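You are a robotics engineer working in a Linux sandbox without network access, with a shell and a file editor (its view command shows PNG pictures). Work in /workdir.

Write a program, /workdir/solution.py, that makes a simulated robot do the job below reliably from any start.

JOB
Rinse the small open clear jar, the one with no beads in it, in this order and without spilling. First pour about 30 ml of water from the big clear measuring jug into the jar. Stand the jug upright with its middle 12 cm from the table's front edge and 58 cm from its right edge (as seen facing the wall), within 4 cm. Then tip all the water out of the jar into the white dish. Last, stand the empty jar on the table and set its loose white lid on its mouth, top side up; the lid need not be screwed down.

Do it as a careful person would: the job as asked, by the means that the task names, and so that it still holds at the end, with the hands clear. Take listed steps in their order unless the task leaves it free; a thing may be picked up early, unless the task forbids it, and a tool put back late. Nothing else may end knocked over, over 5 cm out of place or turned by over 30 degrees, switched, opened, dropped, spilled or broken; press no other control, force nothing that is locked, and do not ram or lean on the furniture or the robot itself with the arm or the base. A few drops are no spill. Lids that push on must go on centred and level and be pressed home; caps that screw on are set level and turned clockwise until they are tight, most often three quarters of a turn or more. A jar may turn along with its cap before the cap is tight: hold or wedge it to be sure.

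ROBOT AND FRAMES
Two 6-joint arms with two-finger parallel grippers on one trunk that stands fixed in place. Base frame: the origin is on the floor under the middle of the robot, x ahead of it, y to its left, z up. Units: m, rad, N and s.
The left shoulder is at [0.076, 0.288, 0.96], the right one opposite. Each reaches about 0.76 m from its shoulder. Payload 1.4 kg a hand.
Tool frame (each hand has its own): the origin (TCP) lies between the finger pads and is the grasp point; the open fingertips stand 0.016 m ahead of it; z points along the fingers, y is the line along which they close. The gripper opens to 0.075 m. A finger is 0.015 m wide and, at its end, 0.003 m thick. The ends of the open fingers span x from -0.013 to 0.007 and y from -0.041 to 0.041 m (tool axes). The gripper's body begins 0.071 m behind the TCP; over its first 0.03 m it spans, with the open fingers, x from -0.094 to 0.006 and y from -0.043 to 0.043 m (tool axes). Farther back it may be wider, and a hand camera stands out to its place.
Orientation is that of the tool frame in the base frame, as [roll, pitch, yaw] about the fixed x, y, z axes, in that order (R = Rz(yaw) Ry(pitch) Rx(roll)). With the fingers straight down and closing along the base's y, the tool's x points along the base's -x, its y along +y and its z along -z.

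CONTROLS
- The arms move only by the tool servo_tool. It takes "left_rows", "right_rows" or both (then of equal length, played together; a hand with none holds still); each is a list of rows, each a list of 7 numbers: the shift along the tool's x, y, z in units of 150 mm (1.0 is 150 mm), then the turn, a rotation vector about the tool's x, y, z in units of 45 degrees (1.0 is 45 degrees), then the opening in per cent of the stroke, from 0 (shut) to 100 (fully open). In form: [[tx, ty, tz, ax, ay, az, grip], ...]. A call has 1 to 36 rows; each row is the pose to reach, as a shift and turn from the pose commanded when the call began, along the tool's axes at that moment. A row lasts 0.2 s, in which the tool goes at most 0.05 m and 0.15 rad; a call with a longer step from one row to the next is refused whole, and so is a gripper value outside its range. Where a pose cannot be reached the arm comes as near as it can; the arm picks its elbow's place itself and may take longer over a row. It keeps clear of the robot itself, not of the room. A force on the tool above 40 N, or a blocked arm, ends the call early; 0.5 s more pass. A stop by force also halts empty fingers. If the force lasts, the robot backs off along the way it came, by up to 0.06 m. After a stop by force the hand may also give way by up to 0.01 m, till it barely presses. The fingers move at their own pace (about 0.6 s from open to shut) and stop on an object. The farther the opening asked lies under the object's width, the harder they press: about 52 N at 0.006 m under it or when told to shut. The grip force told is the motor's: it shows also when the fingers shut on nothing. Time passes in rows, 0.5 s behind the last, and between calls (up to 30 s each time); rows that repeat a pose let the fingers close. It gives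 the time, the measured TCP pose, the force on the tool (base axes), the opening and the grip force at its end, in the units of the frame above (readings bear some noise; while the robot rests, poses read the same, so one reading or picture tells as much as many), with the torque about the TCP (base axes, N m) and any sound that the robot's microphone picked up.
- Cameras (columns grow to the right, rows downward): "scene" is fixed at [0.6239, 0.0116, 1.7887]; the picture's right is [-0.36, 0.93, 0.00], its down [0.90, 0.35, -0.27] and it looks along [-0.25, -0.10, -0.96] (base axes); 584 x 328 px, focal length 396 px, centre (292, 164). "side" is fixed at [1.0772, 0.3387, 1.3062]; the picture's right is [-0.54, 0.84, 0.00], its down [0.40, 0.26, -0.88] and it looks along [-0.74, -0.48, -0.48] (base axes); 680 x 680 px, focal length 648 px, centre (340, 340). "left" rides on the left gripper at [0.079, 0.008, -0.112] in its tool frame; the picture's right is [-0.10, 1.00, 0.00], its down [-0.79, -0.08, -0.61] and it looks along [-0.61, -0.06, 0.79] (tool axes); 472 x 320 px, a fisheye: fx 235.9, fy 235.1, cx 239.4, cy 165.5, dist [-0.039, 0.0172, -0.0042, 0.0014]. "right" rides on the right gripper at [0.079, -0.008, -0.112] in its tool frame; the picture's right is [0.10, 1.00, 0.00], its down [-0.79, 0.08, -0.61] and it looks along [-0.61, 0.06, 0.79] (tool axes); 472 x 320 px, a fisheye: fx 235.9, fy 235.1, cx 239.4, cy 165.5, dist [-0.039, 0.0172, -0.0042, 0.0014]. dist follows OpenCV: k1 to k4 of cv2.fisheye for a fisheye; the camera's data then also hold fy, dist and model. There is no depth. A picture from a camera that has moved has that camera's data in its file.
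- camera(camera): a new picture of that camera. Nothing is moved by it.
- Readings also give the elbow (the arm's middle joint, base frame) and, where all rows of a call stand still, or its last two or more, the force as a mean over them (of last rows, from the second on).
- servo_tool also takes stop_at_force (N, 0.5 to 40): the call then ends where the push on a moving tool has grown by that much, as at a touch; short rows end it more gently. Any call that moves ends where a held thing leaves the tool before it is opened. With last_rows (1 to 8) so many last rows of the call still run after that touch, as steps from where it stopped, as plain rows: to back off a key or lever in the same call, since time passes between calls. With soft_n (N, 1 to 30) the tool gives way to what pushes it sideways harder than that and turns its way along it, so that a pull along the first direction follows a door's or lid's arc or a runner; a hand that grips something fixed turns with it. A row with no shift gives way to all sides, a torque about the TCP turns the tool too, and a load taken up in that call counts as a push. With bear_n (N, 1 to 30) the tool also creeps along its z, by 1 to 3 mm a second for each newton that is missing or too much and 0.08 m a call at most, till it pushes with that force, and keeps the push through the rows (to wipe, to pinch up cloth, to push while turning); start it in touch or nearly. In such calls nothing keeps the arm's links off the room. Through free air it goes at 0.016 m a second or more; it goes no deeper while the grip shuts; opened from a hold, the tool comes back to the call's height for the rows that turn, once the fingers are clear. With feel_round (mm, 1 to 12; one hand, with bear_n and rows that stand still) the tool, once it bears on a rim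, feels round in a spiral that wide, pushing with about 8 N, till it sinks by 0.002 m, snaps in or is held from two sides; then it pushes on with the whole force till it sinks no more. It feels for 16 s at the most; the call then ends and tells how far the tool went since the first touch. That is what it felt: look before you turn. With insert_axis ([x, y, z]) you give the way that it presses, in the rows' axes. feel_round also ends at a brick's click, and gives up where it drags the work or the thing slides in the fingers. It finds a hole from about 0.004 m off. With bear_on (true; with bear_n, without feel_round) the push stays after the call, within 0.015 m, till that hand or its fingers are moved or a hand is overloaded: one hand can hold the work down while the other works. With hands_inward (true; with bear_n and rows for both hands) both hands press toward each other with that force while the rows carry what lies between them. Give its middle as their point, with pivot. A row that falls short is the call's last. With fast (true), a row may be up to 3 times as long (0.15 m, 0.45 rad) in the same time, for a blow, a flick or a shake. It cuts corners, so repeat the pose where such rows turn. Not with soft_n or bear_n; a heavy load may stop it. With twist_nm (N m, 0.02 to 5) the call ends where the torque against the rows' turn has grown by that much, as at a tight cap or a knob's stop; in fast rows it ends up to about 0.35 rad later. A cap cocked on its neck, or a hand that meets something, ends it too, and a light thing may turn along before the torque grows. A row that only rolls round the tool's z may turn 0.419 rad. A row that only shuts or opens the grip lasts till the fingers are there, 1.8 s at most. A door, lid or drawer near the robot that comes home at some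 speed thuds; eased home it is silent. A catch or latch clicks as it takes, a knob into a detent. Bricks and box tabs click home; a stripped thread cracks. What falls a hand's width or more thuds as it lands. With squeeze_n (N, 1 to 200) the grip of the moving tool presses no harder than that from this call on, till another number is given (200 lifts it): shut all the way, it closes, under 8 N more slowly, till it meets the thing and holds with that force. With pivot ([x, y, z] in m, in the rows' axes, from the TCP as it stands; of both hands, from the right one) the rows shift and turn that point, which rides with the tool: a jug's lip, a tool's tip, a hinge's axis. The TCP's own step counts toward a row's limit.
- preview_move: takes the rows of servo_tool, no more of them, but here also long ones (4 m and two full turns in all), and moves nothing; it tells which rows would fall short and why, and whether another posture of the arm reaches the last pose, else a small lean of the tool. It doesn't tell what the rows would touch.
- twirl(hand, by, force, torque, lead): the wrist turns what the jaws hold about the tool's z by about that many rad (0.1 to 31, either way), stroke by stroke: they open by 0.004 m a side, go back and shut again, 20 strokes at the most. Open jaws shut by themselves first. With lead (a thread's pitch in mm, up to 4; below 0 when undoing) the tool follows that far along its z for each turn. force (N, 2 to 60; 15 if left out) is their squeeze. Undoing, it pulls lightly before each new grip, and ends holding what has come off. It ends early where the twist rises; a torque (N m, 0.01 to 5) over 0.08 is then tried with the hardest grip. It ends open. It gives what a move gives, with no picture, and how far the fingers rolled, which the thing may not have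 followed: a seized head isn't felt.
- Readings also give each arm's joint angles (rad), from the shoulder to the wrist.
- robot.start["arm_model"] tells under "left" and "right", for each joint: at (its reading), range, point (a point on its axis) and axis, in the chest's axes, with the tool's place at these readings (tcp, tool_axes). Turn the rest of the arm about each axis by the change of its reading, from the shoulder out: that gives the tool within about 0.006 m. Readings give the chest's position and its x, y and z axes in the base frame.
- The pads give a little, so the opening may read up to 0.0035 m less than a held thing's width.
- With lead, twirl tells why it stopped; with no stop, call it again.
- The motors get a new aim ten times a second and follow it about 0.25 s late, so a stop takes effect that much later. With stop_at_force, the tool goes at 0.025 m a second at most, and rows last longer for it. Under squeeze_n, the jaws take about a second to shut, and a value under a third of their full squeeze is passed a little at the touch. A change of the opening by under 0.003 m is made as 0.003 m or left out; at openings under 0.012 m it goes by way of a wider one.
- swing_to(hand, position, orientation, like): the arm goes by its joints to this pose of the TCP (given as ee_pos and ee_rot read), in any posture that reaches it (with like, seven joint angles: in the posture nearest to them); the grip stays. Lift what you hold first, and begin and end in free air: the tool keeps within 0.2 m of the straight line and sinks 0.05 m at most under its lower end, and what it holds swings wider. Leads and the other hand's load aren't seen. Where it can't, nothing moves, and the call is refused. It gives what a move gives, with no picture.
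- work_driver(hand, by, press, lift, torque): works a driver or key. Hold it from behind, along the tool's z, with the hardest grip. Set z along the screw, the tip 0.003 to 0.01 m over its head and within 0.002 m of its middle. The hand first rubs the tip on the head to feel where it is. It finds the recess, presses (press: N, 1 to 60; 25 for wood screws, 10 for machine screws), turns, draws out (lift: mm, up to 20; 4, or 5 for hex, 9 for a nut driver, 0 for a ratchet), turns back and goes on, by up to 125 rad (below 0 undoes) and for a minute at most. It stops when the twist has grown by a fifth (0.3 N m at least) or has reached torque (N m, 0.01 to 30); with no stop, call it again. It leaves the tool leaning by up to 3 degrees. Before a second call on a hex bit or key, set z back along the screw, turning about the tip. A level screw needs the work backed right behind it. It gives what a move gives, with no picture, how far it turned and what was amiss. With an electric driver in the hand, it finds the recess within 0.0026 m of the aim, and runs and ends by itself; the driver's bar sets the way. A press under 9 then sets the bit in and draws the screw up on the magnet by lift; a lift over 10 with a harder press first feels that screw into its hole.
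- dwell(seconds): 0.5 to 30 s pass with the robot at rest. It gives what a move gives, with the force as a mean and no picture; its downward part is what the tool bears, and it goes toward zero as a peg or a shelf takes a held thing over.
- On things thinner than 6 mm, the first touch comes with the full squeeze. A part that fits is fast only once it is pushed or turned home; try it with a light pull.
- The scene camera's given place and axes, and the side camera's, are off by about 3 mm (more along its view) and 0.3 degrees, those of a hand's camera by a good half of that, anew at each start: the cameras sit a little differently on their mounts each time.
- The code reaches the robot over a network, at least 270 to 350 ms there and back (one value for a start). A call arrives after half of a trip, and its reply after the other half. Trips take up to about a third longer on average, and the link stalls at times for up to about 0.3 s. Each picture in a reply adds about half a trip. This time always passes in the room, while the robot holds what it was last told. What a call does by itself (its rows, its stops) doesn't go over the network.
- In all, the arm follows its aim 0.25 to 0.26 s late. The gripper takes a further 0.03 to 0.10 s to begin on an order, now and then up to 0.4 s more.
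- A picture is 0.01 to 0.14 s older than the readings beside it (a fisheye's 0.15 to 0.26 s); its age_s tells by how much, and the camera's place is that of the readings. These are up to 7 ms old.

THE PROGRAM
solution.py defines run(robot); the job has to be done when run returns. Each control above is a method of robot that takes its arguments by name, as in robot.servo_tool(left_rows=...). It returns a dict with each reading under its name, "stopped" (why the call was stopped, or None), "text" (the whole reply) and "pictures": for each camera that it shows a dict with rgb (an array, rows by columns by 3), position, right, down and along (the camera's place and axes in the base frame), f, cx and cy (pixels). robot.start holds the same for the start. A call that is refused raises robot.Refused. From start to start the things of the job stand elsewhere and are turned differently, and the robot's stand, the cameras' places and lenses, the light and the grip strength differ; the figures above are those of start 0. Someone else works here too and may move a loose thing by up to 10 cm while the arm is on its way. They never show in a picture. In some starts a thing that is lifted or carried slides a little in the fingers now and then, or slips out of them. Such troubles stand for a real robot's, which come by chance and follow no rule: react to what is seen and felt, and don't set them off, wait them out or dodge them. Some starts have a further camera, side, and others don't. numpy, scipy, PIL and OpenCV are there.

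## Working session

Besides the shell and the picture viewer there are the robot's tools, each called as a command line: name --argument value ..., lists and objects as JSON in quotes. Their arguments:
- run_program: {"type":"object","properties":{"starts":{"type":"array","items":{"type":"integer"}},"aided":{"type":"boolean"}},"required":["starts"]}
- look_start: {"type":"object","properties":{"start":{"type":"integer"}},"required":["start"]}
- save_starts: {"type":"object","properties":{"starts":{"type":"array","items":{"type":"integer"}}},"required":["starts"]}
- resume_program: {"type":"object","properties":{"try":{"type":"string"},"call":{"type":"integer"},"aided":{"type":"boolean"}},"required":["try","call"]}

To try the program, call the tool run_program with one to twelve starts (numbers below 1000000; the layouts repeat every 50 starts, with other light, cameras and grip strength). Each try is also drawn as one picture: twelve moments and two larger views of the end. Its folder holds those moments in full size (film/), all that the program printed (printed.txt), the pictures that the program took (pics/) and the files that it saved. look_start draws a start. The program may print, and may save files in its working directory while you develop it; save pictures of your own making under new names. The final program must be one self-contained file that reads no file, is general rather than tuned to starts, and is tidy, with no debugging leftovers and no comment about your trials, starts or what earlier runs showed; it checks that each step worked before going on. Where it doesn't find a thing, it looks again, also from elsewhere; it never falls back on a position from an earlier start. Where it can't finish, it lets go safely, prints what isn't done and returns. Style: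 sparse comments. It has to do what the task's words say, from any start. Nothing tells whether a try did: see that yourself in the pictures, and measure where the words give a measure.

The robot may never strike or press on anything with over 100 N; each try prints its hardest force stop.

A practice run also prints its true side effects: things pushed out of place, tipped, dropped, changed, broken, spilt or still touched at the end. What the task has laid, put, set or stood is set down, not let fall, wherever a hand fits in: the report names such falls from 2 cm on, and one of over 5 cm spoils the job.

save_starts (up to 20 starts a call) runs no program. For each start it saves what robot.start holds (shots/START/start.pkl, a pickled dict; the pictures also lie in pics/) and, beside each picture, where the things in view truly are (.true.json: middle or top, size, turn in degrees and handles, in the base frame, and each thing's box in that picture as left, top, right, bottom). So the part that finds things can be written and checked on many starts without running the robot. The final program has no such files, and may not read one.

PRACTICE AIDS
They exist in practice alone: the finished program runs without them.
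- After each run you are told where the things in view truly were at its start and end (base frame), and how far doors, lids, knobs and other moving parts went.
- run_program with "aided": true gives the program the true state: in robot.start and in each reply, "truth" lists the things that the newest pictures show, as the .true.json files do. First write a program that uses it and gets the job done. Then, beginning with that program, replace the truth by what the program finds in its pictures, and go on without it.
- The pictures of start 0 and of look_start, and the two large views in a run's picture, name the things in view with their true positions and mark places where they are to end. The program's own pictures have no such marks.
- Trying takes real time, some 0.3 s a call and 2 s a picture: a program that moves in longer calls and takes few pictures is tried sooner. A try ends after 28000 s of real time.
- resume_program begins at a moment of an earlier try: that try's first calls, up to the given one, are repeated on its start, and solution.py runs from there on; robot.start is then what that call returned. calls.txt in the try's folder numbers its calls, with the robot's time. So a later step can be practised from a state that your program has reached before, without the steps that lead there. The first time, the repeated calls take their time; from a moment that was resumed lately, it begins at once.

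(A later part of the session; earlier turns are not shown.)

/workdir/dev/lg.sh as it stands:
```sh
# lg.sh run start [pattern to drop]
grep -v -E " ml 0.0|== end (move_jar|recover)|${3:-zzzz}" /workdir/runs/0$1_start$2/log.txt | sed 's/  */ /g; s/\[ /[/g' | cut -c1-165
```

```bash
cd /workdir; cat parts/c_arm.py parts/f_plan.py; cat dev/hooks.py
```

```text
# --------------------------------------------------------------------- arm

STIFFNESS = np.array([80.0, 80.0, 80.0, 16.0, 15.0, 15.0])
FRICTION = np.array([0.2, 0.5, 0.28, 0.26, 0.22, 0.25]) * RAD
PLAY = np.array([0.22, 0, 0, 0, 0, 0]) * RAD

# Balls that cover each thing, in its own frame.
AROUND = np.arange(8) * np.pi / 4
LOADS = {None: np.zeros((0, 4)),
         "jug": np.concatenate([vec(0.04 * np.cos(AROUND), 0.04 * np.sin(AROUND), 0.011, 0.012),
                                vec(0.049 * np.cos(AROUND), 0.049 * np.sin(AROUND), 0.136, 0.01),
                                [[0, 0, 0.06, 0.054], [0, 0, 0.095, 0.056], [0.064, 0, 0.139, 0.008]]]),
         "jar": np.concatenate([vec(0.015 * np.cos(AROUND), 0.015 * np.sin(AROUND), 0.007, 0.008), [[0, 0, 0.035, 0.024]]]),
         "lid": vec(0.016 * np.cos(AROUND), 0.016 * np.sin(AROUND), 0.006, 0.007)}


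def load_balls(name, held):
    return np.hstack([apply(held, LOADS[name][:, :3]), LOADS[name][:, 3:]])


def resampled(path, marks, at):
    return vec(*[np.interp(at, marks, angle) for angle in path.T])


class Arm:
    """Follows joint paths, leading the command by the joints' sag and friction."""

    def __init__(self, robot, side):
        self.robot, self.side = robot, side
        self.calibrate(np.zeros(6))
        self.q = None
        self.take(robot.start)
        self.command, self.goal = self.q.copy(), self.q.copy()
        self.bias, self.drag = np.zeros(6), np.zeros(6)
        self.opening = self.width
        self.holds, self.held, self.held_width, self.weight = None, np.eye(4), 0.0, 0.0

    def take(self, reply):
        rot = Rotation.from_euler("xyz", reply[self.side + "_ee_rot"]).as_matrix()
        self.reading = pose(reply[self.side + "_ee_pos"], rot)
        q = joints(self.side, self.reading)
        self.q = q if self.q is None else np.clip(self.q, q - PLAY, q + PLAY)
        self.width = reply[self.side + "_gripper_width"]

    def calibrate(self, skew):
        """The wrist joints are skewed against their readings, which are right at the TCP for a hand that points down."""
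        down = joints(self.side, pose(BASES[self.side] + 0.3 * X, DOWN))
        self.skew, self.offset = skew, place(chain(self.side, down)[0]) - place(chain(self.side, down + skew)[0])

    def pose_at(self, q):
        return shifted(chain(self.side, q + self.skew)[0], self.offset)

    def solve(self, tool):
        return joints(self.side, shifted(tool, -self.offset)) - self.skew

    @property
    def tool(self):
        return self.pose_at(self.q)

    @property
    def target(self):
        return self.pose_at(self.goal)

    @property
    def load(self):
        return load_balls(self.holds, self.held)

    def balls(self, q, opening=None, load=None):
        half = (self.width if opening is None else opening) / 2
        finger = FINGER_BALLS + [0, half, 0, 0]
        own = np.concatenate([finger, finger * [1, -1, 1, 1], HAND_BALLS, self.load if load is None else load])
        _, points, pins = chain(self.side, q)
        elbow, pitch, wrist = (points[..., joint, :] for joint in (2, 3, 4))
        links = [wrist + 0.062 * pins[..., 4, :]] + [pitch + share * (elbow - pitch) for share in (0, 0.25, 0.5, 0.75, 1)]
        centres = np.concatenate([apply(self.pose_at(q), own[:, :3]), np.stack(links, -2)], -2)
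        return centres, np.r_[own[:, 3], [0.04] * len(links)]

    def sag(self, q):
        tool, points, pins = chain(self.side, q)
        torque = np.cross(apply(tool @ self.held, 0.045 * UP)[..., None, :] - points, UP)
        return (torque * pins).sum(-1) / STIFFNESS

    def send(self, commands, **options):
        steps = inv(chain(self.side, self.command)[0]) @ chain(self.side, np.array(commands))[0]
        grip = np.full((len(steps), 1), min(100.0, 100 * self.opening / STROKE))
        rows = np.hstack([place(steps) / 0.15, turn_of(axes(steps)) / (np.pi / 4), grip])
        reply = self.robot.servo_tool(**{self.side + "_rows": rows.tolist()}, **options)
        self.take(reply)
        self.command = commands[-1]
        fault = reply["stopped"] or ("out of reach" if "out of reach" in reply["text"] else None)
        if self.holds and self.width < 0.6 * self.held_width:
            fault, self.holds, self.weight = "it lost the " + self.holds, None, 0.0
        if fault:
            self.start_over(reply[self.side + "_joint angles"])
            raise Trouble("the %s arm stopped: %s" % (self.side, fault))

    def start_over(self, angles):
        """A stop leaves the commanded pose unknown, so it is given anew as an absolute one."""
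        self.goal, self.bias = self.q.copy(), np.zeros(6)
        self.command = np.clip(self.q + self.weight * self.sag(self.q), LOW + 0.004, HIGH - 0.004)
        tool = chain(self.side, self.command)[0]
        orientation = Rotation.from_matrix(axes(tool)).as_euler("xyz").tolist()
        try:
            self.take(self.robot.swing_to(hand=self.side, position=place(tool).tolist(), orientation=orientation, like=list(angles)))
        except self.robot.Refused:
            self.command = self.goal

    def follow(self, path, weights=None, learn=0.3, **options):
        weights = np.full(len(path), self.weight) if weights is None else weights
        previous, commands = self.goal, []
        for q, weight in zip(path, weights):
            moving = np.abs(q - previous) > 0.04 * RAD
            self.drag = np.where(moving, np.sign(q - previous), self.drag)
            previous = np.where(moving, q, previous)
            lead = weight * self.sag(q) + self.bias + self.drag * (FRICTION + PLAY)
            commands.append(np.clip(q + lead, LOW + 0.004, HIGH - 0.004))
        self.goal, self.weight = path[-1], weights[-1]
        self.send(commands, **options)
        self.bias = self.bias + learn * np.clip(self.goal - self.q, -2 * RAD, 2 * RAD)

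    def run(self, path, speed, **options):
        """Goes along a joint path from the present goal, easing in and out."""
        path = resampled(np.concatenate([[self.goal], path]), np.arange(len(path) + 1), np.linspace(0, len(path), 300))
        tools = self.pose_at(path)
        turns = norm(turn_of(axes(inv(tools[:-1]) @ tools[1:])))
        way = np.r_[0, np.cumsum(np.maximum(norm(np.diff(place(tools), axis=0)), 0.36 * turns) + 1e-7)]
        rows = int(1.5 * way[-1] / (0.2 * speed)) + 2
        calls = -(-rows // 36)
        t = np.linspace(0, 1, -(-rows // calls) + 1)[1:]
        for call in range(calls):
            at = (call + t * t * (3 - 2 * t)) / calls * way[-1]
            self.follow(resampled(path, way, at), **options)

    def line(self, start, end, pivot=(0, 0, 0)):
        return self.solve(between(start, end, np.linspace(0, 1, 16), pivot))

    def move(self, tool, speed=0.08, pivot=(0, 0, 0), **options):
        self.run(self.line(self.target, tool, pivot), speed, **options)

    def rise(self, height, speed=0.08, **options):
        self.move(shifted(self.target, UP * height), speed, **options)

    def bear(self, weight):
        """Takes a weight over from the table, or hands it back."""
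        self.follow([self.goal] * 8, np.linspace(self.weight, weight, 9)[1:], learn=0)

    def weigh(self):
        sag = self.sag(self.q)
        self.weight += float(np.clip(sag @ (self.goal - self.q) / (sag @ sag), -2, 2))

    def grip(self, opening, **options):
        self.opening = opening
        self.send([self.command], **options)




# ---------------------------------------------------------------- planning

# Upright cylinders (thing, shift along its x, radius, height) that stand for the things.
POSTS = {"jug": ("jug", 0.0, 0.059, 0.146), "spout": ("jug", 0.055, 0.018, 0.146), "handle": ("jug", -0.083, 0.019, 0.141),
         "jar": ("jar", 0.0, 0.024, 0.058), "lid": ("lid", 0.0, 0.023, 0.012), "dish": ("dish", 0.0, 0.041, 0.024)}
WHOLE_JUG = ("jug", "spout", "handle")
CELL, WORK_DEPTH, WORK_WIDTH = 0.004, 0.42, 1.0
CLUTTER_HEIGHT, CRUISE_Z = 0.025, TABLE_Z + 0.14
MOUNT_FRONT, MOUNT_TOP, BASE_RADIUS, BETWEEN_ARMS = 0.18, 0.885, 0.08, 0.012


def eased(t):
    t = np.clip(t, 0, 1)
    return t * t * (3 - 2 * t)


def to_balls(points, centres, radii):
    centres, radii = centres.reshape(-1, 3), np.resize(radii, centres.size // 3)
    return (np.sqrt(((points ** 2).sum(-1)[..., None] - 2 * points @ centres.T + (centres ** 2).sum(-1)).clip(0)) - radii).min(-1)


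class Table:
    """The table's edges, its clutter, and the poses of the job's things that stand on it."""

    def __init__(self):
        self.things, self.front, self.right = {}, 0.0, 0.0
        self.to_clutter = np.ones((2, 2), np.float32)

    def spots(self, step):
        return vec(*combinations(self.front + np.arange(0.015, WORK_DEPTH, step), np.arange(0, WORK_WIDTH, step) - WORK_WIDTH / 2), TABLE_Z)

    def posts(self, skip=()):
        return np.array([[*apply(self.things[thing], X * along)[:2], radius, TABLE_Z + height]
                         for name, (thing, along, radius, height) in POSTS.items()
                         if name not in skip and thing in self.things] + [[9, 9, 0, 0]])

    def map_clutter(self, view):
        cells = vec(*np.meshgrid(self.front + np.arange(150) * CELL, self.right + np.arange(360) * CELL), TABLE_Z)
        *colour, clear = view.read(view.project(cells), 0.8)
        levels = np.uint8((np.dstack([50 * colour[0], 128 + 150 * colour[1], 128 + 150 * colour[2]]) - [30, 0, 0]).clip(0, 255))
        odd = (cv2.absdiff(levels, cv2.medianBlur(levels, 41)).max(-1) > 11) & (cells[..., 0] > self.front + 0.03)
        eye = place(view.at)
        for x, y, radius, top in self.posts()[:-1]:
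            for z in np.linspace(TABLE_Z, top, 4):
                grow = (eye[2] - TABLE_Z) / (eye[2] - z)
                odd[norm(cells - eye - (vec(x, y, z) - eye) * grow) < radius * grow + 0.015] = False
        self.to_clutter = CELL * cv2.distanceTransform(np.uint8(~odd & (clear > 0.5)), cv2.DIST_L2, 5)

    def bare(self, points):
        return sample(self.to_clutter, (points[..., :2] - [self.front, self.right]) / CELL)

    def room(self, points, skip=()):
        """Free radius on the table round these points."""
        posts = self.posts(skip)
        things = (norm(points[..., None, :2] - posts[:, :2]) - posts[:, 2]).min(-1)
        return np.min([things, self.bare(points), points[..., 0] - self.front], 0)


class Planner:
    """Rates poses and paths: an ease of 1 is roomy, one under 0 hits something or is out of reach."""

    def __init__(self, arms, table):
        self.arms, self.table = arms, table

    def gap(self, arm, centres, radii, skip):
        posts = self.table.posts(skip)
        aside = norm(centres[..., None, :2] - posts[:, :2]) - posts[:, 2]
        above = centres[..., 2:] - posts[:, 3]
        things = (np.hypot(aside.clip(0), above.clip(0)) + np.maximum(aside, above).clip(None, 0)).min(-1)
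        height = centres[..., 2] - TABLE_Z
        clutter = np.maximum(height - CLUTTER_HEIGHT, self.table.bare(centres)) + 0.022
        mount = np.maximum(centres[..., 0] - MOUNT_FRONT, centres[..., 2] - MOUNT_TOP)
        gaps = [things, height + 0.014, clutter, mount, norm(centres - BASES[arm.side]) - BASE_RADIUS]
        for other in self.arms:
            if other is not arm and other.side not in skip:
                gaps.append(to_balls(centres, *other.balls(other.q)) - BETWEEN_ARMS)
        return (np.min(gaps, 0) - radii).min(-1)

    def ease(self, arm, tools, skip=(), opening=None, load=None):
        q = arm.solve(tools)
        ease = (margin(q) / 0.25).clip(None, 1)
        near = ease > -0.5
        if near.any():
            ease[near] = np.minimum(ease[near], self.gap(arm, *arm.balls(q[near], opening, load), skip) / 0.02)
        return ease

    def viewpoint(self, arm, target, distance, sight, azimuth, elevation, taken=None):
        """A pose, clear of the balls `taken`, from which the hand's camera sees the target along `sight`, about that way."""
        yaw, lean, farther = combinations(np.arange(-180, 180, 8) * RAD, np.arange(-16, 57, 8) * RAD, (0, 0.03, 0.07))
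        rot = aim(yaw, lean)
        rays = rot @ unit(np.array(sight))
        tools = pose(target - (distance + farther[:, None]) * rays - rot @ CAMERA_AT, rot)
        wanted = heading(azimuth) * np.cos(elevation) - UP * np.sin(elevation)
        ease = self.ease(arm, tools, opening=0)
        if taken:
            centres, radii = arm.balls(arm.solve(tools), 0)
            ease = np.minimum(ease, ((to_balls(centres, *taken) - radii).min(-1) - BETWEEN_ARMS) / 0.02)
        return tools[np.argmax(2 * ease.clip(None, 0.7) - norm(rays - wanted) - 4 * farther)]

    def route(self, arm, goal, skip):
        """Loads are carried low and over the table, so that a slip does little harm; an empty hand travels high."""
        start, t = arm.target, np.linspace(0, 1, 32)
        share = eased((t - 0.12) / 0.76)
        middle = arm.load[:, :3].mean(0) if arm.holds else np.zeros(3)
        direct = arm.pose_at(arm.goal + share[:, None] * (arm.solve(goal) - arm.goal)) @ pose(middle)
        if arm.holds:
            direct = between(start @ pose(middle), goal @ pose(middle), share)
            either_way = pose(place(direct), about(UP, np.outer([0, 2, -2], np.pi * share)) @ axes(direct))
            direct = either_way[np.argmin(np.abs(arm.solve(either_way @ pose(-middle))[..., 5]).max(1).clip(2))]
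        aside = heading(bearing(place(direct[-1]) - place(direct[0])) + np.pi / 2)
        humps = np.sin(np.outer([1, 2], np.pi * share))
        lifts = np.stack([eased(t / 0.25) * (1 - share), eased((1 - t) / 0.25) * share])
        cruise = 0 if arm.holds or apart(start, goal) < 0.05 else (CRUISE_Z - np.array([start[2, 3], goal[2, 3]])).clip(0)

        def paths(x):
            shift = (x[:, :2] @ humps)[..., None] * aside + ((cruise + x[:, 2:4].clip(0)) @ lifts)[..., None] * UP
            return pose(place(direct) + shift, about(UP, x[:, 4:] * humps[0]) @ axes(direct))

        def ease(x):
            ease = self.ease(arm, paths(x) @ pose(-middle), skip, max(arm.width, arm.opening))
            return ease - np.minimum(0, ease[:, :1]) * (t < 0.3)

        def rate(x):
            points, eases = place(paths(x)), ease(x)
            risk = 10 * points[..., 2] + 20 * (self.table.front + 0.04 - points[..., 0]).clip(0) if arm.holds else 0
            cost = (((1 - eases) ** 2 + risk).mean(1) + 0.6 * norm(np.diff(points, axis=1)).sum(1) + 0.1 * np.abs(x[:, 4]))
            return 0.4 * eases.min(1) + 5 * (eases.min(1) - 0.2).clip(None, 0) - cost

        best = np.zeros(5)
        if ease(best[None]).min() < 0.8:
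            best, _ = maximise(rate, best, [0.07, 0.03, 0.04, 0.04, 0.35], 7, 54)
        return arm.solve(paths(best[None])[0] @ pose(-middle)), ease(best[None]).min()

    def go(self, arm, goal, skip=()):
        path, ease = self.route(arm, goal, skip)
        if ease < -1e-6:
            raise Trouble("no free way for the %s arm" % arm.side)
        arm.run(path, 0.09 if arm.holds else 0.18)

import pickle as _pk, sys as _sys
np.set_printoptions(precision=1,suppress=True,linewidth=200,legacy='1.25')
LOG=[]; TXT=[]; TRUE={}; JOB=[]; CLK=[0]
def say(*a): TXT.append('%d t%.0f '%(len(LOG)-1,CLK[0])+' '.join(str(x) for x in a))
def _where():
    f=_sys._getframe(2); out=[]
    while f:
        if isinstance(f.f_locals.get('self'),Job) and not f.f_code.co_name.startswith('_'): out.append(f.f_code.co_name)
        f=f.f_back
    return '/'.join(out[::-1])
def _jug(t):
    c=np.array(t['centre']); h=np.array(t['handles'][0]); v=c-h
    yaw=np.arctan2(v[1],v[0]); pitch=np.arctan2(-v[2],np.hypot(v[0],v[1]))-np.arctan2(0.0075,0.0805)
    y2=t['yaw']*RAD+np.pi
    if t['tilt']>45 or (t['tilt']==0 and abs(wrap(y2-yaw))<0.03): yaw=y2
    if t['tilt']==0: pitch=0
    rot=about(UP,yaw)@about(Y,pitch)
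    return pose(c-rot@[-0.0145,0,0.0725],rot)
def _truth(r):
    if 'truth' not in r: return
    tb=[t for t in LOG[0][2]['truth'] if t['name']=='work table'][0]['top'][:2]
    for t in r['truth']:
        n={'water jug':'jug','spare bead jar':'jar','jar lid':'lid','sorting dish':'dish'}.get(t['name'])
        if n=='dish' and min(np.linalg.norm(np.array(t['centre'][:2])-tb-o) for o in ([-.07,.33],[.01,.42]))<0.01: continue
        if n:
            p=_jug(t) if n=='jug' else pose(np.array(t['centre'])-UP*dict(jar=.029,lid=.006,dish=.0115)[n])
            if n in TRUE and apart(p,TRUE[n])>0.02 and JOB and n in JOB[0].things and apart(JOB[0].things[n],p)>0.02 and apart(JOB[0].things[n],TRUE[n])<0.015: say('*** MOVED',n,(place(p)-place(TRUE[n]))*1e3)
            TRUE[n]=p; TRUE[n+'_tilt']=t['tilt']
class Spy:
    def __init__(s,r): s._r=r; s.start=r.start; s.Refused=r.Refused; LOG.append(('start',{},r.start,{})); _truth(r.start)
    def __getattr__(s,n):
        f=getattr(s._r,n)
        def g(**kw):
            r=f(**kw); CLK[0]=r.get('clock',CLK[0]); nt={'where':_where()}
            if JOB:
                nt['things']={k:v.copy() for k,v in JOB[0].things.items()}; nt['level']=JOB[0].level; nt['shift']=JOB[0].scene_shift.copy()
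                nt['arms']={a.side:dict(q=a.q.copy(),goal=a.goal.copy(),skew=a.skew.copy(),bias=a.bias.copy(),held=a.held.copy(),holds=a.holds,weight=a.weight,tool=a.tool,reading=a.reading,width=a.width) for a in JOB[0].arms}
            LOG.append((n,kw,r,nt)); _truth(r)
            if 'out of reach' in r.get('text','') or r.get('stopped'): say('!!',r.get('stopped'),nt['where'])
            for l in r.get('text','').split('\n'):
                if 'sound' in l or 'heard' in l: say('SOUND',l[:100])
            return r
        return g
def _wrap(cls,name,after):
    f=getattr(cls,name) if cls else globals()[name]
    def g(*a,**k):
        try: out=f(*a,**k)
        except Trouble as e:
            if not hasattr(e,'said'): e.said=1; say('TROUBLE in',name,':',e)
            raise
        after(out,*a,**k); return out
    setattr(cls,name,g) if cls else globals().__setitem__(name,g)
def _err(n,p): return (place(p)-place(TRUE[n]))*1e3 if n in TRUE else place(p)*1e3
_init=Job.__init__
def _i(s,r): _init(s,r); JOB.append(s)
Job.__init__=_i
_SC=[0]
_wrap(None,'locate',lambda o,*a:_SC.append(o[1]))
_FIT=[]
_wrap(None,'fit',lambda o,*a:_FIT.append(round(float(o[1]),2)))
def _fits(): o=list(_FIT); _FIT.clear(); return o
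_wrap(Job,'prepare',lambda o,s:say('skew',s.left.skew[3:]/RAD,s.right.skew[3:]/RAD,'edges %.3f %.3f'%(s.table.front,s.table.right)))
_wrap(Job,'survey',lambda o,s,v:say('survey',{k:_err(k,p).round().tolist() for k,p in s.things.items()}))
_wrap(Job,'confirm',lambda o,s,n,v:say('confirm',n,o,'%.2f/%.2f'%tuple(_SC[-2:]),_err(n,s.things[n])))
_wrap(Job,'look_at_jug',lambda o,s,*a:say('jug',_err('jug',s.things['jug']),'yaw %.1f'%(wrap(yaw_of(s.things['jug'])-(yaw_of(TRUE['jug']) if TRUE else 0))/RAD),'level %.4f onset %.1f'%(s.level,brimming_tilt(s.level)/RAD)))
_wrap(Job,'lift',lambda o,s,arm,g:say('lift',g.thing,arm.side,'w %.4f'%arm.width,'weight %.1f'%arm.weight,'track',(place(arm.tool)-place(arm.target))*1e3))
_wrap(Job,'set_down',lambda o,s,arm,w:say('set_down',place(w)*1e3))
_wrap(Job,'reach_for',lambda o,s,arm,g,*a:say('reach',g.thing,'track',(place(arm.tool)-place(arm.target))*1e3))
def _wj(o,s,*a):
    J=s.right.tool@s.right.held; t='tilt %.1f'%(np.arccos(J[2,2])/RAD)
    if TRUE: t+=' true %.1f lip err %s true lip-jar %s'%(np.arccos(TRUE['jug'][2,2])/RAD,(apply(J,JUG_LIP)-apply(TRUE['jug'],JUG_LIP))*1e3,(apply(TRUE['jug'],JUG_LIP)-place(TRUE['jar']))@about(UP,bearing((s.right.tool@s.right.held)[:3,1])-np.pi/2)*1e3)
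    say('watch_jug',_fits(),t)
_wrap(Job,'watch_jug',_wj)
def _w(o,*a):
    s=JOB[0]; t=''
    if s.right.holds: t='tilt %.1f goal %.1f'%(np.arccos((s.right.tool@s.right.held)[2,2])/RAD,np.arccos((s.right.target@s.right.held)[2,2])/RAD)+(' true %.1f %s'%(np.arccos(TRUE['jug'][2,2])/RAD,(apply(TRUE['jug'],JUG_LIP)-place(TRUE['jar']))@about(UP,bearing((s.right.tool@s.right.held)[:3,1])-np.pi/2)*1e3) if TRUE else '')
    say('ml %.1f'%o,t)
_wrap(None,'water_in_jar',_w)
_wrap(Job,'watch_jar',lambda o,s,*a:say('watch_jar',_err('jar',s.things['jar'])))
_wrap(None,'water_aside',lambda o,*a:say('aside %.1f'%(o*1e3)))
_wrap(Job,'lid_seen',lambda o,s,*a:say('lid_seen',_fits(),_err('lid',o),'tilt %.1f'%(np.arccos(min(1,o[2,2]))/RAD),'z %.1f'%((o[2,3]-s.things['jar'][2,3])*1e3),'like %.2f'%likeness('lid',a[0],place(o)[None])[0],TRUE and ('true',(place(TRUE['lid'])-place(TRUE['jar']))*1e3,TRUE['lid_tilt'])))
_wrap(Job,'hover_lid',lambda o,s:say('  held lid - jar',(place(s.left.tool@s.left.held)-place(s.things['jar']))*1e3))
_wrap(Job,'hook_lid',lambda o,s,*a:say('set_lid jar',_err('jar',s.things['jar'])))
for _n in ('fill','stand_jug','empty','cap','recover','turn_jug','move_jar'): _wrap(Job,_n,lambda o,s,n=_n:say('== end',n))
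_run=run
def run(robot):
    try: _run(Spy(robot))
    finally:
        _pk.dump(LOG,open('log.pkl','wb')); open('log.txt','w').write('\n'.join(TXT)+'\n')
```

```bash
cd /workdir; bash dev/lg.sh 31 22 | head -90; cat runs/031_start22/printed.txt; ls runs/031_start22
```

```text
13 t30 survey {'jar': [1.0, 6.0, -0.0], 'lid': [1.0, 6.0, -0.0], 'dish': [1.0, 6.0, -1.0], 'jug': [-0.0, 6.0, 0.0]}
13 t30 skew [1.5 -0.1 -0. ] [0. -0.5 -2.1] edges 0.352 -0.699
15 t38 confirm jug True 0.52/0.52 [2.7 -1.5 -0.5]
17 t42 confirm jug True 0.63/0.63 [3.5 -1.1 -2.2]
17 t42 jug [0.6 -0.7 1.6] yaw 0.5 level 0.0362 onset 61.8
20 t56 confirm jar True 0.48/0.48 [1.4 -2.2 4.2]
21 t60 reach jar track [-0.6 0.7 0.4]
23 t65 lift jar left w 0.0452 weight 0.0 track [-3.1 2. -10.6]
27 t74 set_down [532. -5. 760.]
29 t81 confirm jar True 0.74/0.74 [0.9 6.5 -0.1]
31 t89 confirm jar True 0.55/0.55 [3.4 -5.8 2.4]
33 t93 confirm jar True 0.58/0.58 [3.1 -7.2 4.3]
33 t93 watch_jar [2.6 -6.4 4.7]
36 t104 reach jug track [-1.4 0.4 -1.3]
39 t110 lift jug right w 0.0194 weight 5.3 track [6. 0.4 6.9]
42 t115 watch_jug [0.48, 0.55, 0.5, 0.54] tilt 16.7 true 18.9 lip err [-4. -1.6 11.4] true lip-jar [-32.9 -6.3 145.7]
43 t115 aside -5.0
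45 t120 watch_jug [0.56, 0.56, 0.56, 0.52] tilt 34.3 true 36.0 lip err [-1.1 -5.4 11.2] true lip-jar [-15.7 -2.2 120. ]
46 t120 aside 0.0
48 t126 watch_jug [0.52, 0.57, 0.56, 0.52] tilt 57.2 true 53.5 lip err [2.9 0.2 0.1] true lip-jar [-6. -5.2 84.9]
49 t126 aside -2.0
51 t130 watch_jug [0.6, 0.6, 0.59, 0.56] tilt 58.0 true 54.1 lip err [4.2 -2.8 -0.9] true lip-jar [-4.3 -4.1 82.9]
52 t130 aside 1.0
96 t168 ml 15.8 tilt 67.5 goal 67.7 true 62.9 [0.3 -8.6 76.5]
99 t173 ml 17.5 tilt 62.7 goal 62.7 true 58.8 [-0.4 -7. 74.1]
102 t177 ml 17.5 tilt 66.7 goal 67.0 true 62.3 [1.5 -9.2 75.6]
104 t179 ml 17.5 tilt 67.1 goal 67.3 true 62.9 [0.3 -8.6 74.5]
106 t181 ml 14.5 tilt 67.4 goal 67.6 true 62.9 [0.2 -8.6 75.5]
108 t182 ml 16.8 tilt 67.7 goal 67.9 true 63.7 [-0.4 -8.6 74. ]
110 t184 ml 20.5 tilt 68.0 goal 68.1 true 63.8 [0.4 -9.1 75.9]
112 t186 ml 30.0 tilt 68.2 goal 68.2 true 63.8 [0.4 -9.1 76.9]
115 t190 ml 32.3 tilt 63.0 goal 63.2 true 58.5 [1.9 -7.2 75.5]
116 t197 == end fill
123 t218 !! None stand_jug/set_down/let_go
124 t220 TROUBLE in set_down : the right arm stopped: out of reach
126 t228 survey {'lid': [1.0, 6.0, -0.0], 'dish': [1.0, 6.0, -1.0], 'jar': [3.0, -6.0, 5.0], 'jug': [-5.0, -14.0, 1.0]}
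128 t236 confirm jug True 0.56/0.56 [3.2 0.2 -2. ]
130 t240 confirm jug True 0.59/0.59 [4.2 1.6 -4.8]
130 t240 jug [-1.1 0.5 4.3] yaw -1.0 level 0.0354 onset 62.2
131 t248 == end stand_jug
134 t259 confirm dish True 0.65/0.65 [2.6 -1. 1.8]
136 t265 confirm jar True 0.61/0.61 [2.7 -5.3 2.6]
137 t269 reach jar track [-0.1 0.6 0.9]
139 t274 lift jar left w 0.0447 weight 0.0 track [-2.5 1.5 -9.1]
141 t282 confirm dish True 0.60/0.60 [2.7 -6.5 1.7]
143 t291 !! stopped in row 14 (left hand): the force on the tool passed its limit at 40 N (the readings are from after the stop); the commanded pose is now the measu
144 t292 TROUBLE in empty : the left arm stopped: stopped in row 14 (left hand): the force on the tool passed its limit at 40 N (the readings are from after the stop
149 t314 set_down [607. 320. 760.]
151 t322 survey {'lid': [1.0, 6.0, -0.0], 'jug': [-1.0, 0.0, 4.0], 'jar': [1.0, -2.0, 0.0]}
160 t355 TROUBLE in empty : the dish was not found
161 t355 survey {'lid': [1.0, 6.0, -0.0], 'jug': [-1.0, 0.0, 4.0], 'jar': [1.0, -2.0, 0.0]}
170 t388 TROUBLE in empty : the dish was not found
171 t388 survey {'lid': [1.0, 6.0, -0.0], 'jug': [-1.0, 0.0, 4.0], 'jar': [1.0, -2.0, 0.0]}
180 t421 TROUBLE in empty : the dish was not found
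181 t421 survey {'lid': [1.0, 6.0, -0.0], 'jug': [-1.0, 0.0, 4.0], 'jar': [1.0, -2.0, 0.0]}
190 t455 TROUBLE in empty : the dish was not found
191 t455 survey {'lid': [1.0, 6.0, -0.0], 'jug': [-1.0, 0.0, 4.0], 'jar': [1.0, -2.0, 0.0]}
200 t488 TROUBLE in empty : the dish was not found
201 t488 survey {'lid': [1.0, 6.0, -0.0], 'jug': [-1.0, 0.0, 4.0], 'jar': [1.0, -2.0, 0.0]}
210 t520 TROUBLE in empty : the dish was not found
211 t520 survey {'lid': [1.0, 6.0, -0.0], 'jug': [-1.0, 0.0, 4.0], 'jar': [1.0, -2.0, 0.0]}
220 t553 TROUBLE in empty : the dish was not found
221 t553 survey {'lid': [1.0, 6.0, -0.0], 'jug': [-1.0, 0.0, 4.0], 'jar': [1.0, -2.0, 0.0]}
About 32 ml are in the jar.
While standing the jug: the right arm stopped: out of reach.
While emptying the jar into the dish: the left arm stopped: stopped in row 14 (left hand): the force on the tool passed its limit at 40 N (the readings are from after the stop); the commanded pose is now the measured one.
While emptying the jar into the dish: the dish was not found.
While emptying the jar into the dish: the dish was not found.
While emptying the jar into the dish: the dish was not found.
While emptying the jar into the dish: the dish was not found.
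While emptying the jar into the dish: the dish was not found.
While emptying the jar into the dish: the dish was not found.
While emptying the jar into the dish: the dish was not found.
Not done: emptying the jar into the dish; setting the lid on the jar.
calls.txt
film
film.png
log.pkl
log.txt
pics
printed.txt
solution.py
```

```bash
cd /workdir; cat dev/common.py | head -120; cat parts/b_kin.py; sed -n 140,148p runs/031_start22/calls.txt | cut -c1-200
```

```text
import pickle,json,glob,os,sys
for f in sorted(glob.glob('/workdir/parts/*.py')): exec(compile(open(f).read(),f,'exec'))
np.set_printoptions(legacy='1.25')
np.set_printoptions(precision=4,suppress=True,linewidth=180)
STARTS=sorted(int(x) for x in os.listdir('/workdir/shots') if os.path.exists(f'/workdir/shots/{x}/start.pkl'))
def load(s):
    d=pickle.load(open(f'/workdir/shots/{s}/start.pkl','rb')); T={}
    for f in glob.glob(f'/workdir/shots/{s}/pics/*.true.json'):
        for t in json.load(open(f))['things']:
            if t['name']=='sorting dish': T.setdefault('dishes',[]).append(t)
            else: T[t['name']]=t
    tb=np.array(T['work table']['top'][:2])
    T['sorting dish']=[t for t in T['dishes'] if min(np.linalg.norm(np.array(t['centre'][:2])-tb-o) for o in ([-.07,.33],[.01,.42]))>0.01][0]
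    return d,T
def big(rgb,k): return cv2.resize(np.ascontiguousarray(rgb[:,:,::-1]),None,fx=k,fy=k,interpolation=cv2.INTER_CUBIC)
def dots(im,uv,k,col=(0,0,255),r=1,off=(0,0)):
    for u,v in np.asarray(uv).reshape(-1,2):
        if abs(u)<5000 and abs(v)<5000: cv2.circle(im,(int(round(((u-off[0]+0.5)*k-0.5)*8)),int(round(((v-off[1]+0.5)*k-0.5)*8))),int(r*8),col,-1,cv2.LINE_AA,3)
def grid(ims,nc,f='/workdir/dev/m.png'):
    H=max(i.shape[0] for i in ims); W=max(i.shape[1] for i in ims)
    ims=[cv2.copyMakeBorder(i if i.ndim==3 else cv2.cvtColor(i,cv2.COLOR_GRAY2BGR),0,H-i.shape[0],0,W-i.shape[1],0) for i in ims]
    while len(ims)%nc: ims.append(ims[0]*0)
    cv2.imwrite(f,np.vstack([np.hstack(ims[i:i+nc]) for i in range(0,len(ims),nc)]))
def label(im,t): cv2.putText(im,str(t),(4,16),0,0.5,(0,255,255),1); return im
def runlog(n): return pickle.load(open(glob.glob(f'/workdir/runs/{int(n):03d}_*')[0]+'/log.pkl','rb'))
def runlog(n,s='*'): return pickle.load(open(glob.glob(f'/workdir/runs/{int(n):03d}_start{s}')[0]+'/log.pkl','rb'))
def tool_of(r,side): return pose(r[side+'_ee_pos'],Rotation.from_euler('xyz',r[side+'_ee_rot']).as_matrix())
def tr(r,name,L=None):
    c=[t for t in r.get('truth',[]) if t['name']==name]
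    if name=='sorting dish':
        tb=[t for t in (L[0][2] if L else r)['truth'] if t['name']=='work table'][0]['top'][:2]
        c=[t for t in c if min(np.linalg.norm(np.array(t['centre'][:2])-tb-o) for o in ([-.07,.33],[.01,.42]))>0.01]
    return c[0] if c else None
def moves(L,side):
    C=tool_of(L[0][2],side); q=joints(side,C); out=[]
    for i,(n,kw,r,nt) in enumerate(L):
        if n!='servo_tool': continue
        rows=kw.get(side+'_rows'); qn=joints(side,tool_of(r,side))
        if rows:
            path=[joints(side,C@pose(np.array(w[:3])*0.15,turn(np.array(w[3:6])*np.pi/4))) for w in rows]
            w=rows[-1]; C=C@pose(np.array(w[:3])*0.15,turn(np.array(w[3:6])*np.pi/4))
            out.append((i,np.array(path),q,qn))
        q=qn
    return out

def ring(radius,z,n=36): a=np.arange(n)*2*np.pi/n; return vec(radius*np.cos(a),radius*np.sin(a),z)
class Fake:
    def __init__(s,st): s.start=st
def arm_of(r,side,skew=None):
    A=Arm(Fake(r),side)
    if skew is not None: A.calibrate(skew)
    return A
def views(L,cam,skew=None):
    out=[]; last=L[0][2]
    for i,(n,kw,r,nt) in enumerate(L):
        if 'left_ee_pos' in r: last=r
        if cam in r.get('pictures',{}): out.append((i,View(r['pictures'][cam],arm_of(last,cam,skew) if cam in('left','right') else None),r))
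    return out

def jug_of(t):
    c=np.array(t['centre']); h=np.array(t['handles'][0]); v=c-h
    yaw=np.arctan2(v[1],v[0]); pitch=np.arctan2(-v[2],np.hypot(v[0],v[1]))-np.arctan2(0.0075,0.0805)
    y2=t['yaw']*RAD+np.pi
    if t['tilt']>45 or (t['tilt']==0 and abs(wrap(y2-yaw))<0.03): yaw=y2
    if t['tilt']==0: pitch=0
    rot=about(UP,yaw)@about(Y,pitch)
    return pose(c-rot@[-0.0145,0,0.0725],rot)
def things_of(T):
    return dict(jug=jug_of(T['water jug']),**{k:standing(*T[n]['centre'][:2]) for k,n in(('jar','spare bead jar'),('lid','jar lid'),('dish','sorting dish')) if n in T})
def plot(series,xr,yr,size=(400,160),title=''):
    im=np.full((size[1],size[0],3),255,'u1'); f=lambda x,y: np.stack([(np.asarray(x)-xr[0])/(xr[1]-xr[0])*size[0],(1-(np.asarray(y)-yr[0])/(yr[1]-yr[0]))*size[1]],-1).clip(-5000,5000).astype(np.int32)
    cv2.polylines(im,[f([0,0],yr)],False,(200,200,200)); cv2.polylines(im,[f(xr,[0,0])],False,(200,200,200))
    for x,y,col in series: cv2.polylines(im,[f(x,y)],False,col,1,cv2.LINE_AA)
    cv2.rectangle(im,(0,0),(size[0]-1,size[1]-1),(0,0,0)); cv2.putText(im,str(title),(4,14),0,0.45,(0,0,0),1); return im
COL={'left':(0,160,0),'right':(255,0,0),'scene':(0,0,255)}

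def logview(L,i):
    n,kw,r,nt=L[i]; cam=kw['camera']; arms={}
    for side,a in nt['arms'].items():
        A=arm_of(L[0][2],side,a['skew']); A.q=a['q']; A.reading=a['reading']; A.width=a['width']; A.holds=a['holds']; A.held=a['held']; arms[side]=A
    v=View(r['pictures'][cam],arms.get(cam))
    for side,A in arms.items():
        if side!=cam: v.mask_balls(*A.balls(A.q,load=LOADS[None]))
    if cam=='scene': v.at=shifted(v.at,nt.get('shift',0))
    v.arms=arms; v.nt=nt; return v
NAMES={'jug':'water jug','jar':'spare bead jar','lid':'jar lid','dish':'sorting dish'}
def true_at(L,i,n):
    for j in range(i,-1,-1):
        t=tr(L[j][2],NAMES[n],L)
        if t: return jug_of(t) if n=='jug' else pose(np.array(t['centre'])-UP*dict(jar=.029,lid=.006,dish=.0115)[n])
def cams(L,where): return [i for i,(n,kw,r,nt) in enumerate(L) if n=='camera' and nt['where'].endswith(where+'/see')]
def draw_jug(im,v,P,k,c,off=(0,0)):
    eyes=apply(inv(P),place(v.at))[None]; h=np.linspace(0.005,0.135,20)
    for pts in(jug_ring(np.array(JUG_HEIGHT),np.linspace(-np.pi,np.pi,60)),circle(.0505,.002,40),outline(h[:,None]*UP,eyes,jug_radius(h)[:,None]).reshape(-1,3),outline(HANDLE,eyes,np.array([0.005,0.0105,0.005])).reshape(-1,3)):
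        dots(im,v.project(apply(P,pts)),k,c,0.7,off)
def job_at(L,i):
    """A Job in the state noted with call i (before that call's reply was taken)."""
    J=Job(Fake(L[0][2])); nt=L[i][3]; J.things.update({k:v.copy() for k,v in nt['things'].items()}); J.level=nt['level']
    for A in J.arms:
        a=nt['arms'][A.side]; A.calibrate(a['skew'])
        for k in('q','goal','bias','held','holds','weight','reading','width'): setattr(A,k,a[k])
        A.opening=A.width
    tb=tr(L[0][2],'work table'); J.table.front=tb['top'][0]-tb['size'][1]/2-.03 if tb else .3; J.table.right=tb['top'][1]-tb['size'][0]/2-.03 if tb else -.7
    k=[j for j in range(1,i) if L[j][0]=='camera' and L[j][1]['camera']=='scene' and L[j][3]['where'] in('prepare/see','recover/see')][-1]
    J.overview=logview(L,k); keep=dict(J.things); J.things.update(L[k+1][3]['things']); J.table.map_clutter(J.overview); J.things.clear(); J.things.update(keep)
    return J
def limits(J,arm,q,skip=(),opening=None,load=None):
    s=J.planner; centres,radii=arm.balls(q,opening,load); posts=s.table.posts(skip)
    aside=norm(centres[...,None,:2]-posts[:,:2])-posts[:,2]; above=centres[...,2:]-posts[:,3]
    things=(np.hypot(aside.clip(0),above.clip(0))+np.maximum(aside,above).clip(None,0)).min(-1); h=centres[...,2]-TABLE_Z
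    o=[a for a in J.arms if a is not arm][0]; oc,orad=o.balls(o.q)
    G=dict(things=things,table=h+.014,clutter=np.maximum(h-CLUTTER_HEIGHT,s.table.bare(centres))+.022,mount=np.maximum(centres[...,0]-MOUNT_FRONT,centres[...,2]-MOUNT_TOP),other=(norm(centres[...,None,:]-oc)-orad).min(-1))
    for k,g in G.items(): print('%8s'%k,((g-radii).min(-1)*1e3).round().astype(int))
    print('  margin',(margin(q)*100).round().astype(int))
def confs():
    D=pickle.load(open('/tmp/conf.pkl','rb'))
    for d in D:
        v=View.__new__(View); v.__dict__.update(d['v']); red,green,blue=np.moveaxis(np.log(v.rgb.astype(np.float32)+12),-1,0)
        v.light,v.blue,v.red=(red+green+blue)/3,blue-red,red-(green+blue)/2; v.blurred={}; d['v']=v
        yield d
# -------------------------------------------------------------- kinematics

DOWN = np.diag([-1.0, 1.0, -1.0])
BASES = {"left": np.array([0.06, 0.3, 0.96]), "right": np.array([0.06, -0.3, 0.96])}
SHOULDER_OUT, UPPER_ARM, FOREARM, WRIST = 0.02, 0.264, np.array([0.245, 0.0, 0.06]), 0.074
WRIST_TO_TCP = np.array([0.044, 0.0, 0.1663])
CAMERA_AT = np.array([0.079, 0.0, -0.112])
LOW = np.array([-2.5, -1.536, 0.5, -1.536, -1.536, -2.059])
HIGH = np.array([2.5, 2.059, 3.054, 1.536, 1.536, 2.059])
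STROKE = 0.075

# Balls (x, y, z, radius) that cover a finger and the rest of the hand.
FINGER_BALLS = np.array([[-0.003, 0.001, 0.009, 0.009], [-0.003, 0.004, -0.02, 0.01], [-0.033, 0.004, -0.02, 0.01],
                         [-0.005, 0.01, -0.055, 0.013], [-0.042, 0.01, -0.055, 0.013], [-0.075, 0.01, -0.06, 0.013]])
HAND_BALLS = np.array([[x, y, -0.09, 0.022] for x in (-0.074, -0.014) for y in (-0.03, 0.03)]
                      + [[-0.044, 0, -0.135, 0.033], [-0.044, 0, -0.175, 0.036], [0.04, 0, -0.125, 0.01], [0.086, 0, -0.12, 0.016]])


def aim(yaw, lean):
    """Fingers down, leaning by `lean` toward `yaw`, with the camera behind them."""
    return about(UP, yaw) @ about(Y, -np.asarray(lean)) @ DOWN


def hand_axes(q):
    link = about(UP, q[..., 0]) @ about(Y, q[..., 1:4].sum(-1) - np.pi)
    return link @ about(X, q[..., 4]) @ about(UP, q[..., 5]) @ DOWN


def chain(side, q):
    """The tool's pose, and a point and the axis of each joint."""
    plane = about(UP, q[..., 0])
    shoulder = BASES[side] + plane @ X * SHOULDER_OUT
    elbow = shoulder + plane @ about(Y, q[..., 1]) @ UP * UPPER_ARM
    pitch = elbow + plane @ about(Y, q[..., 1] + q[..., 2] - np.pi / 2) @ FOREARM
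    link = plane @ about(Y, q[..., 1:4].sum(-1) - np.pi)
    wrist, rot = pitch - link @ UP * WRIST, hand_axes(q)
    points = np.stack([0 * wrist + BASES[side], shoulder, elbow, pitch, wrist, wrist], -2)
    pins = np.stack([plane @ UP, plane @ Y, plane @ Y, plane @ Y, link @ X, -rot @ UP], -2)
    return pose(wrist + rot @ WRIST_TO_TCP, rot), points, pins


def joints(side, tool):
    """Joint angles for a tool pose; beyond reach the elbow's angle falls under its limit."""
    w = apply(tool, -WRIST_TO_TCP) - BASES[side]
    m = about(UP, -bearing(w)) @ axes(tool) @ DOWN
    pitch = np.arctan2(m[..., 0, 2], m[..., 2, 2])
    u = norm(w[..., :2]) + WRIST * np.sin(pitch) - SHOULDER_OUT
    v = w[..., 2] + WRIST * np.cos(pitch)
    fore = norm(FOREARM)
    cos = (u * u + v * v - UPPER_ARM ** 2 - fore ** 2) / (2 * UPPER_ARM * fore)
    bend = np.where(cos < 1, np.arccos(np.clip(cos, -1, 1)), 1 - cos)
    lift = np.arctan2(u, v) - np.arctan2(fore * np.sin(bend), UPPER_ARM + fore * np.cos(bend))
    elbow = bend + np.arctan2(FOREARM[2], FOREARM[0])
    return vec(bearing(w), lift, elbow, pitch + np.pi - lift - elbow,
               -np.arcsin(np.clip(m[..., 1, 2], -1, 1)), np.arctan2(m[..., 1, 0], m[..., 1, 1]))


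def margin(q):
    return np.minimum(q - LOW, HIGH - q).min(-1)


140 281.6 s servo_tool
141 282.0 s camera
142 287.2 s servo_tool
143 291.0 s servo_tool
144 292.0 s swing_to
145 299.8 s servo_tool
146 307.1 s servo_tool
147 309.4 s servo_tool
148 310.7 s servo_tool
```

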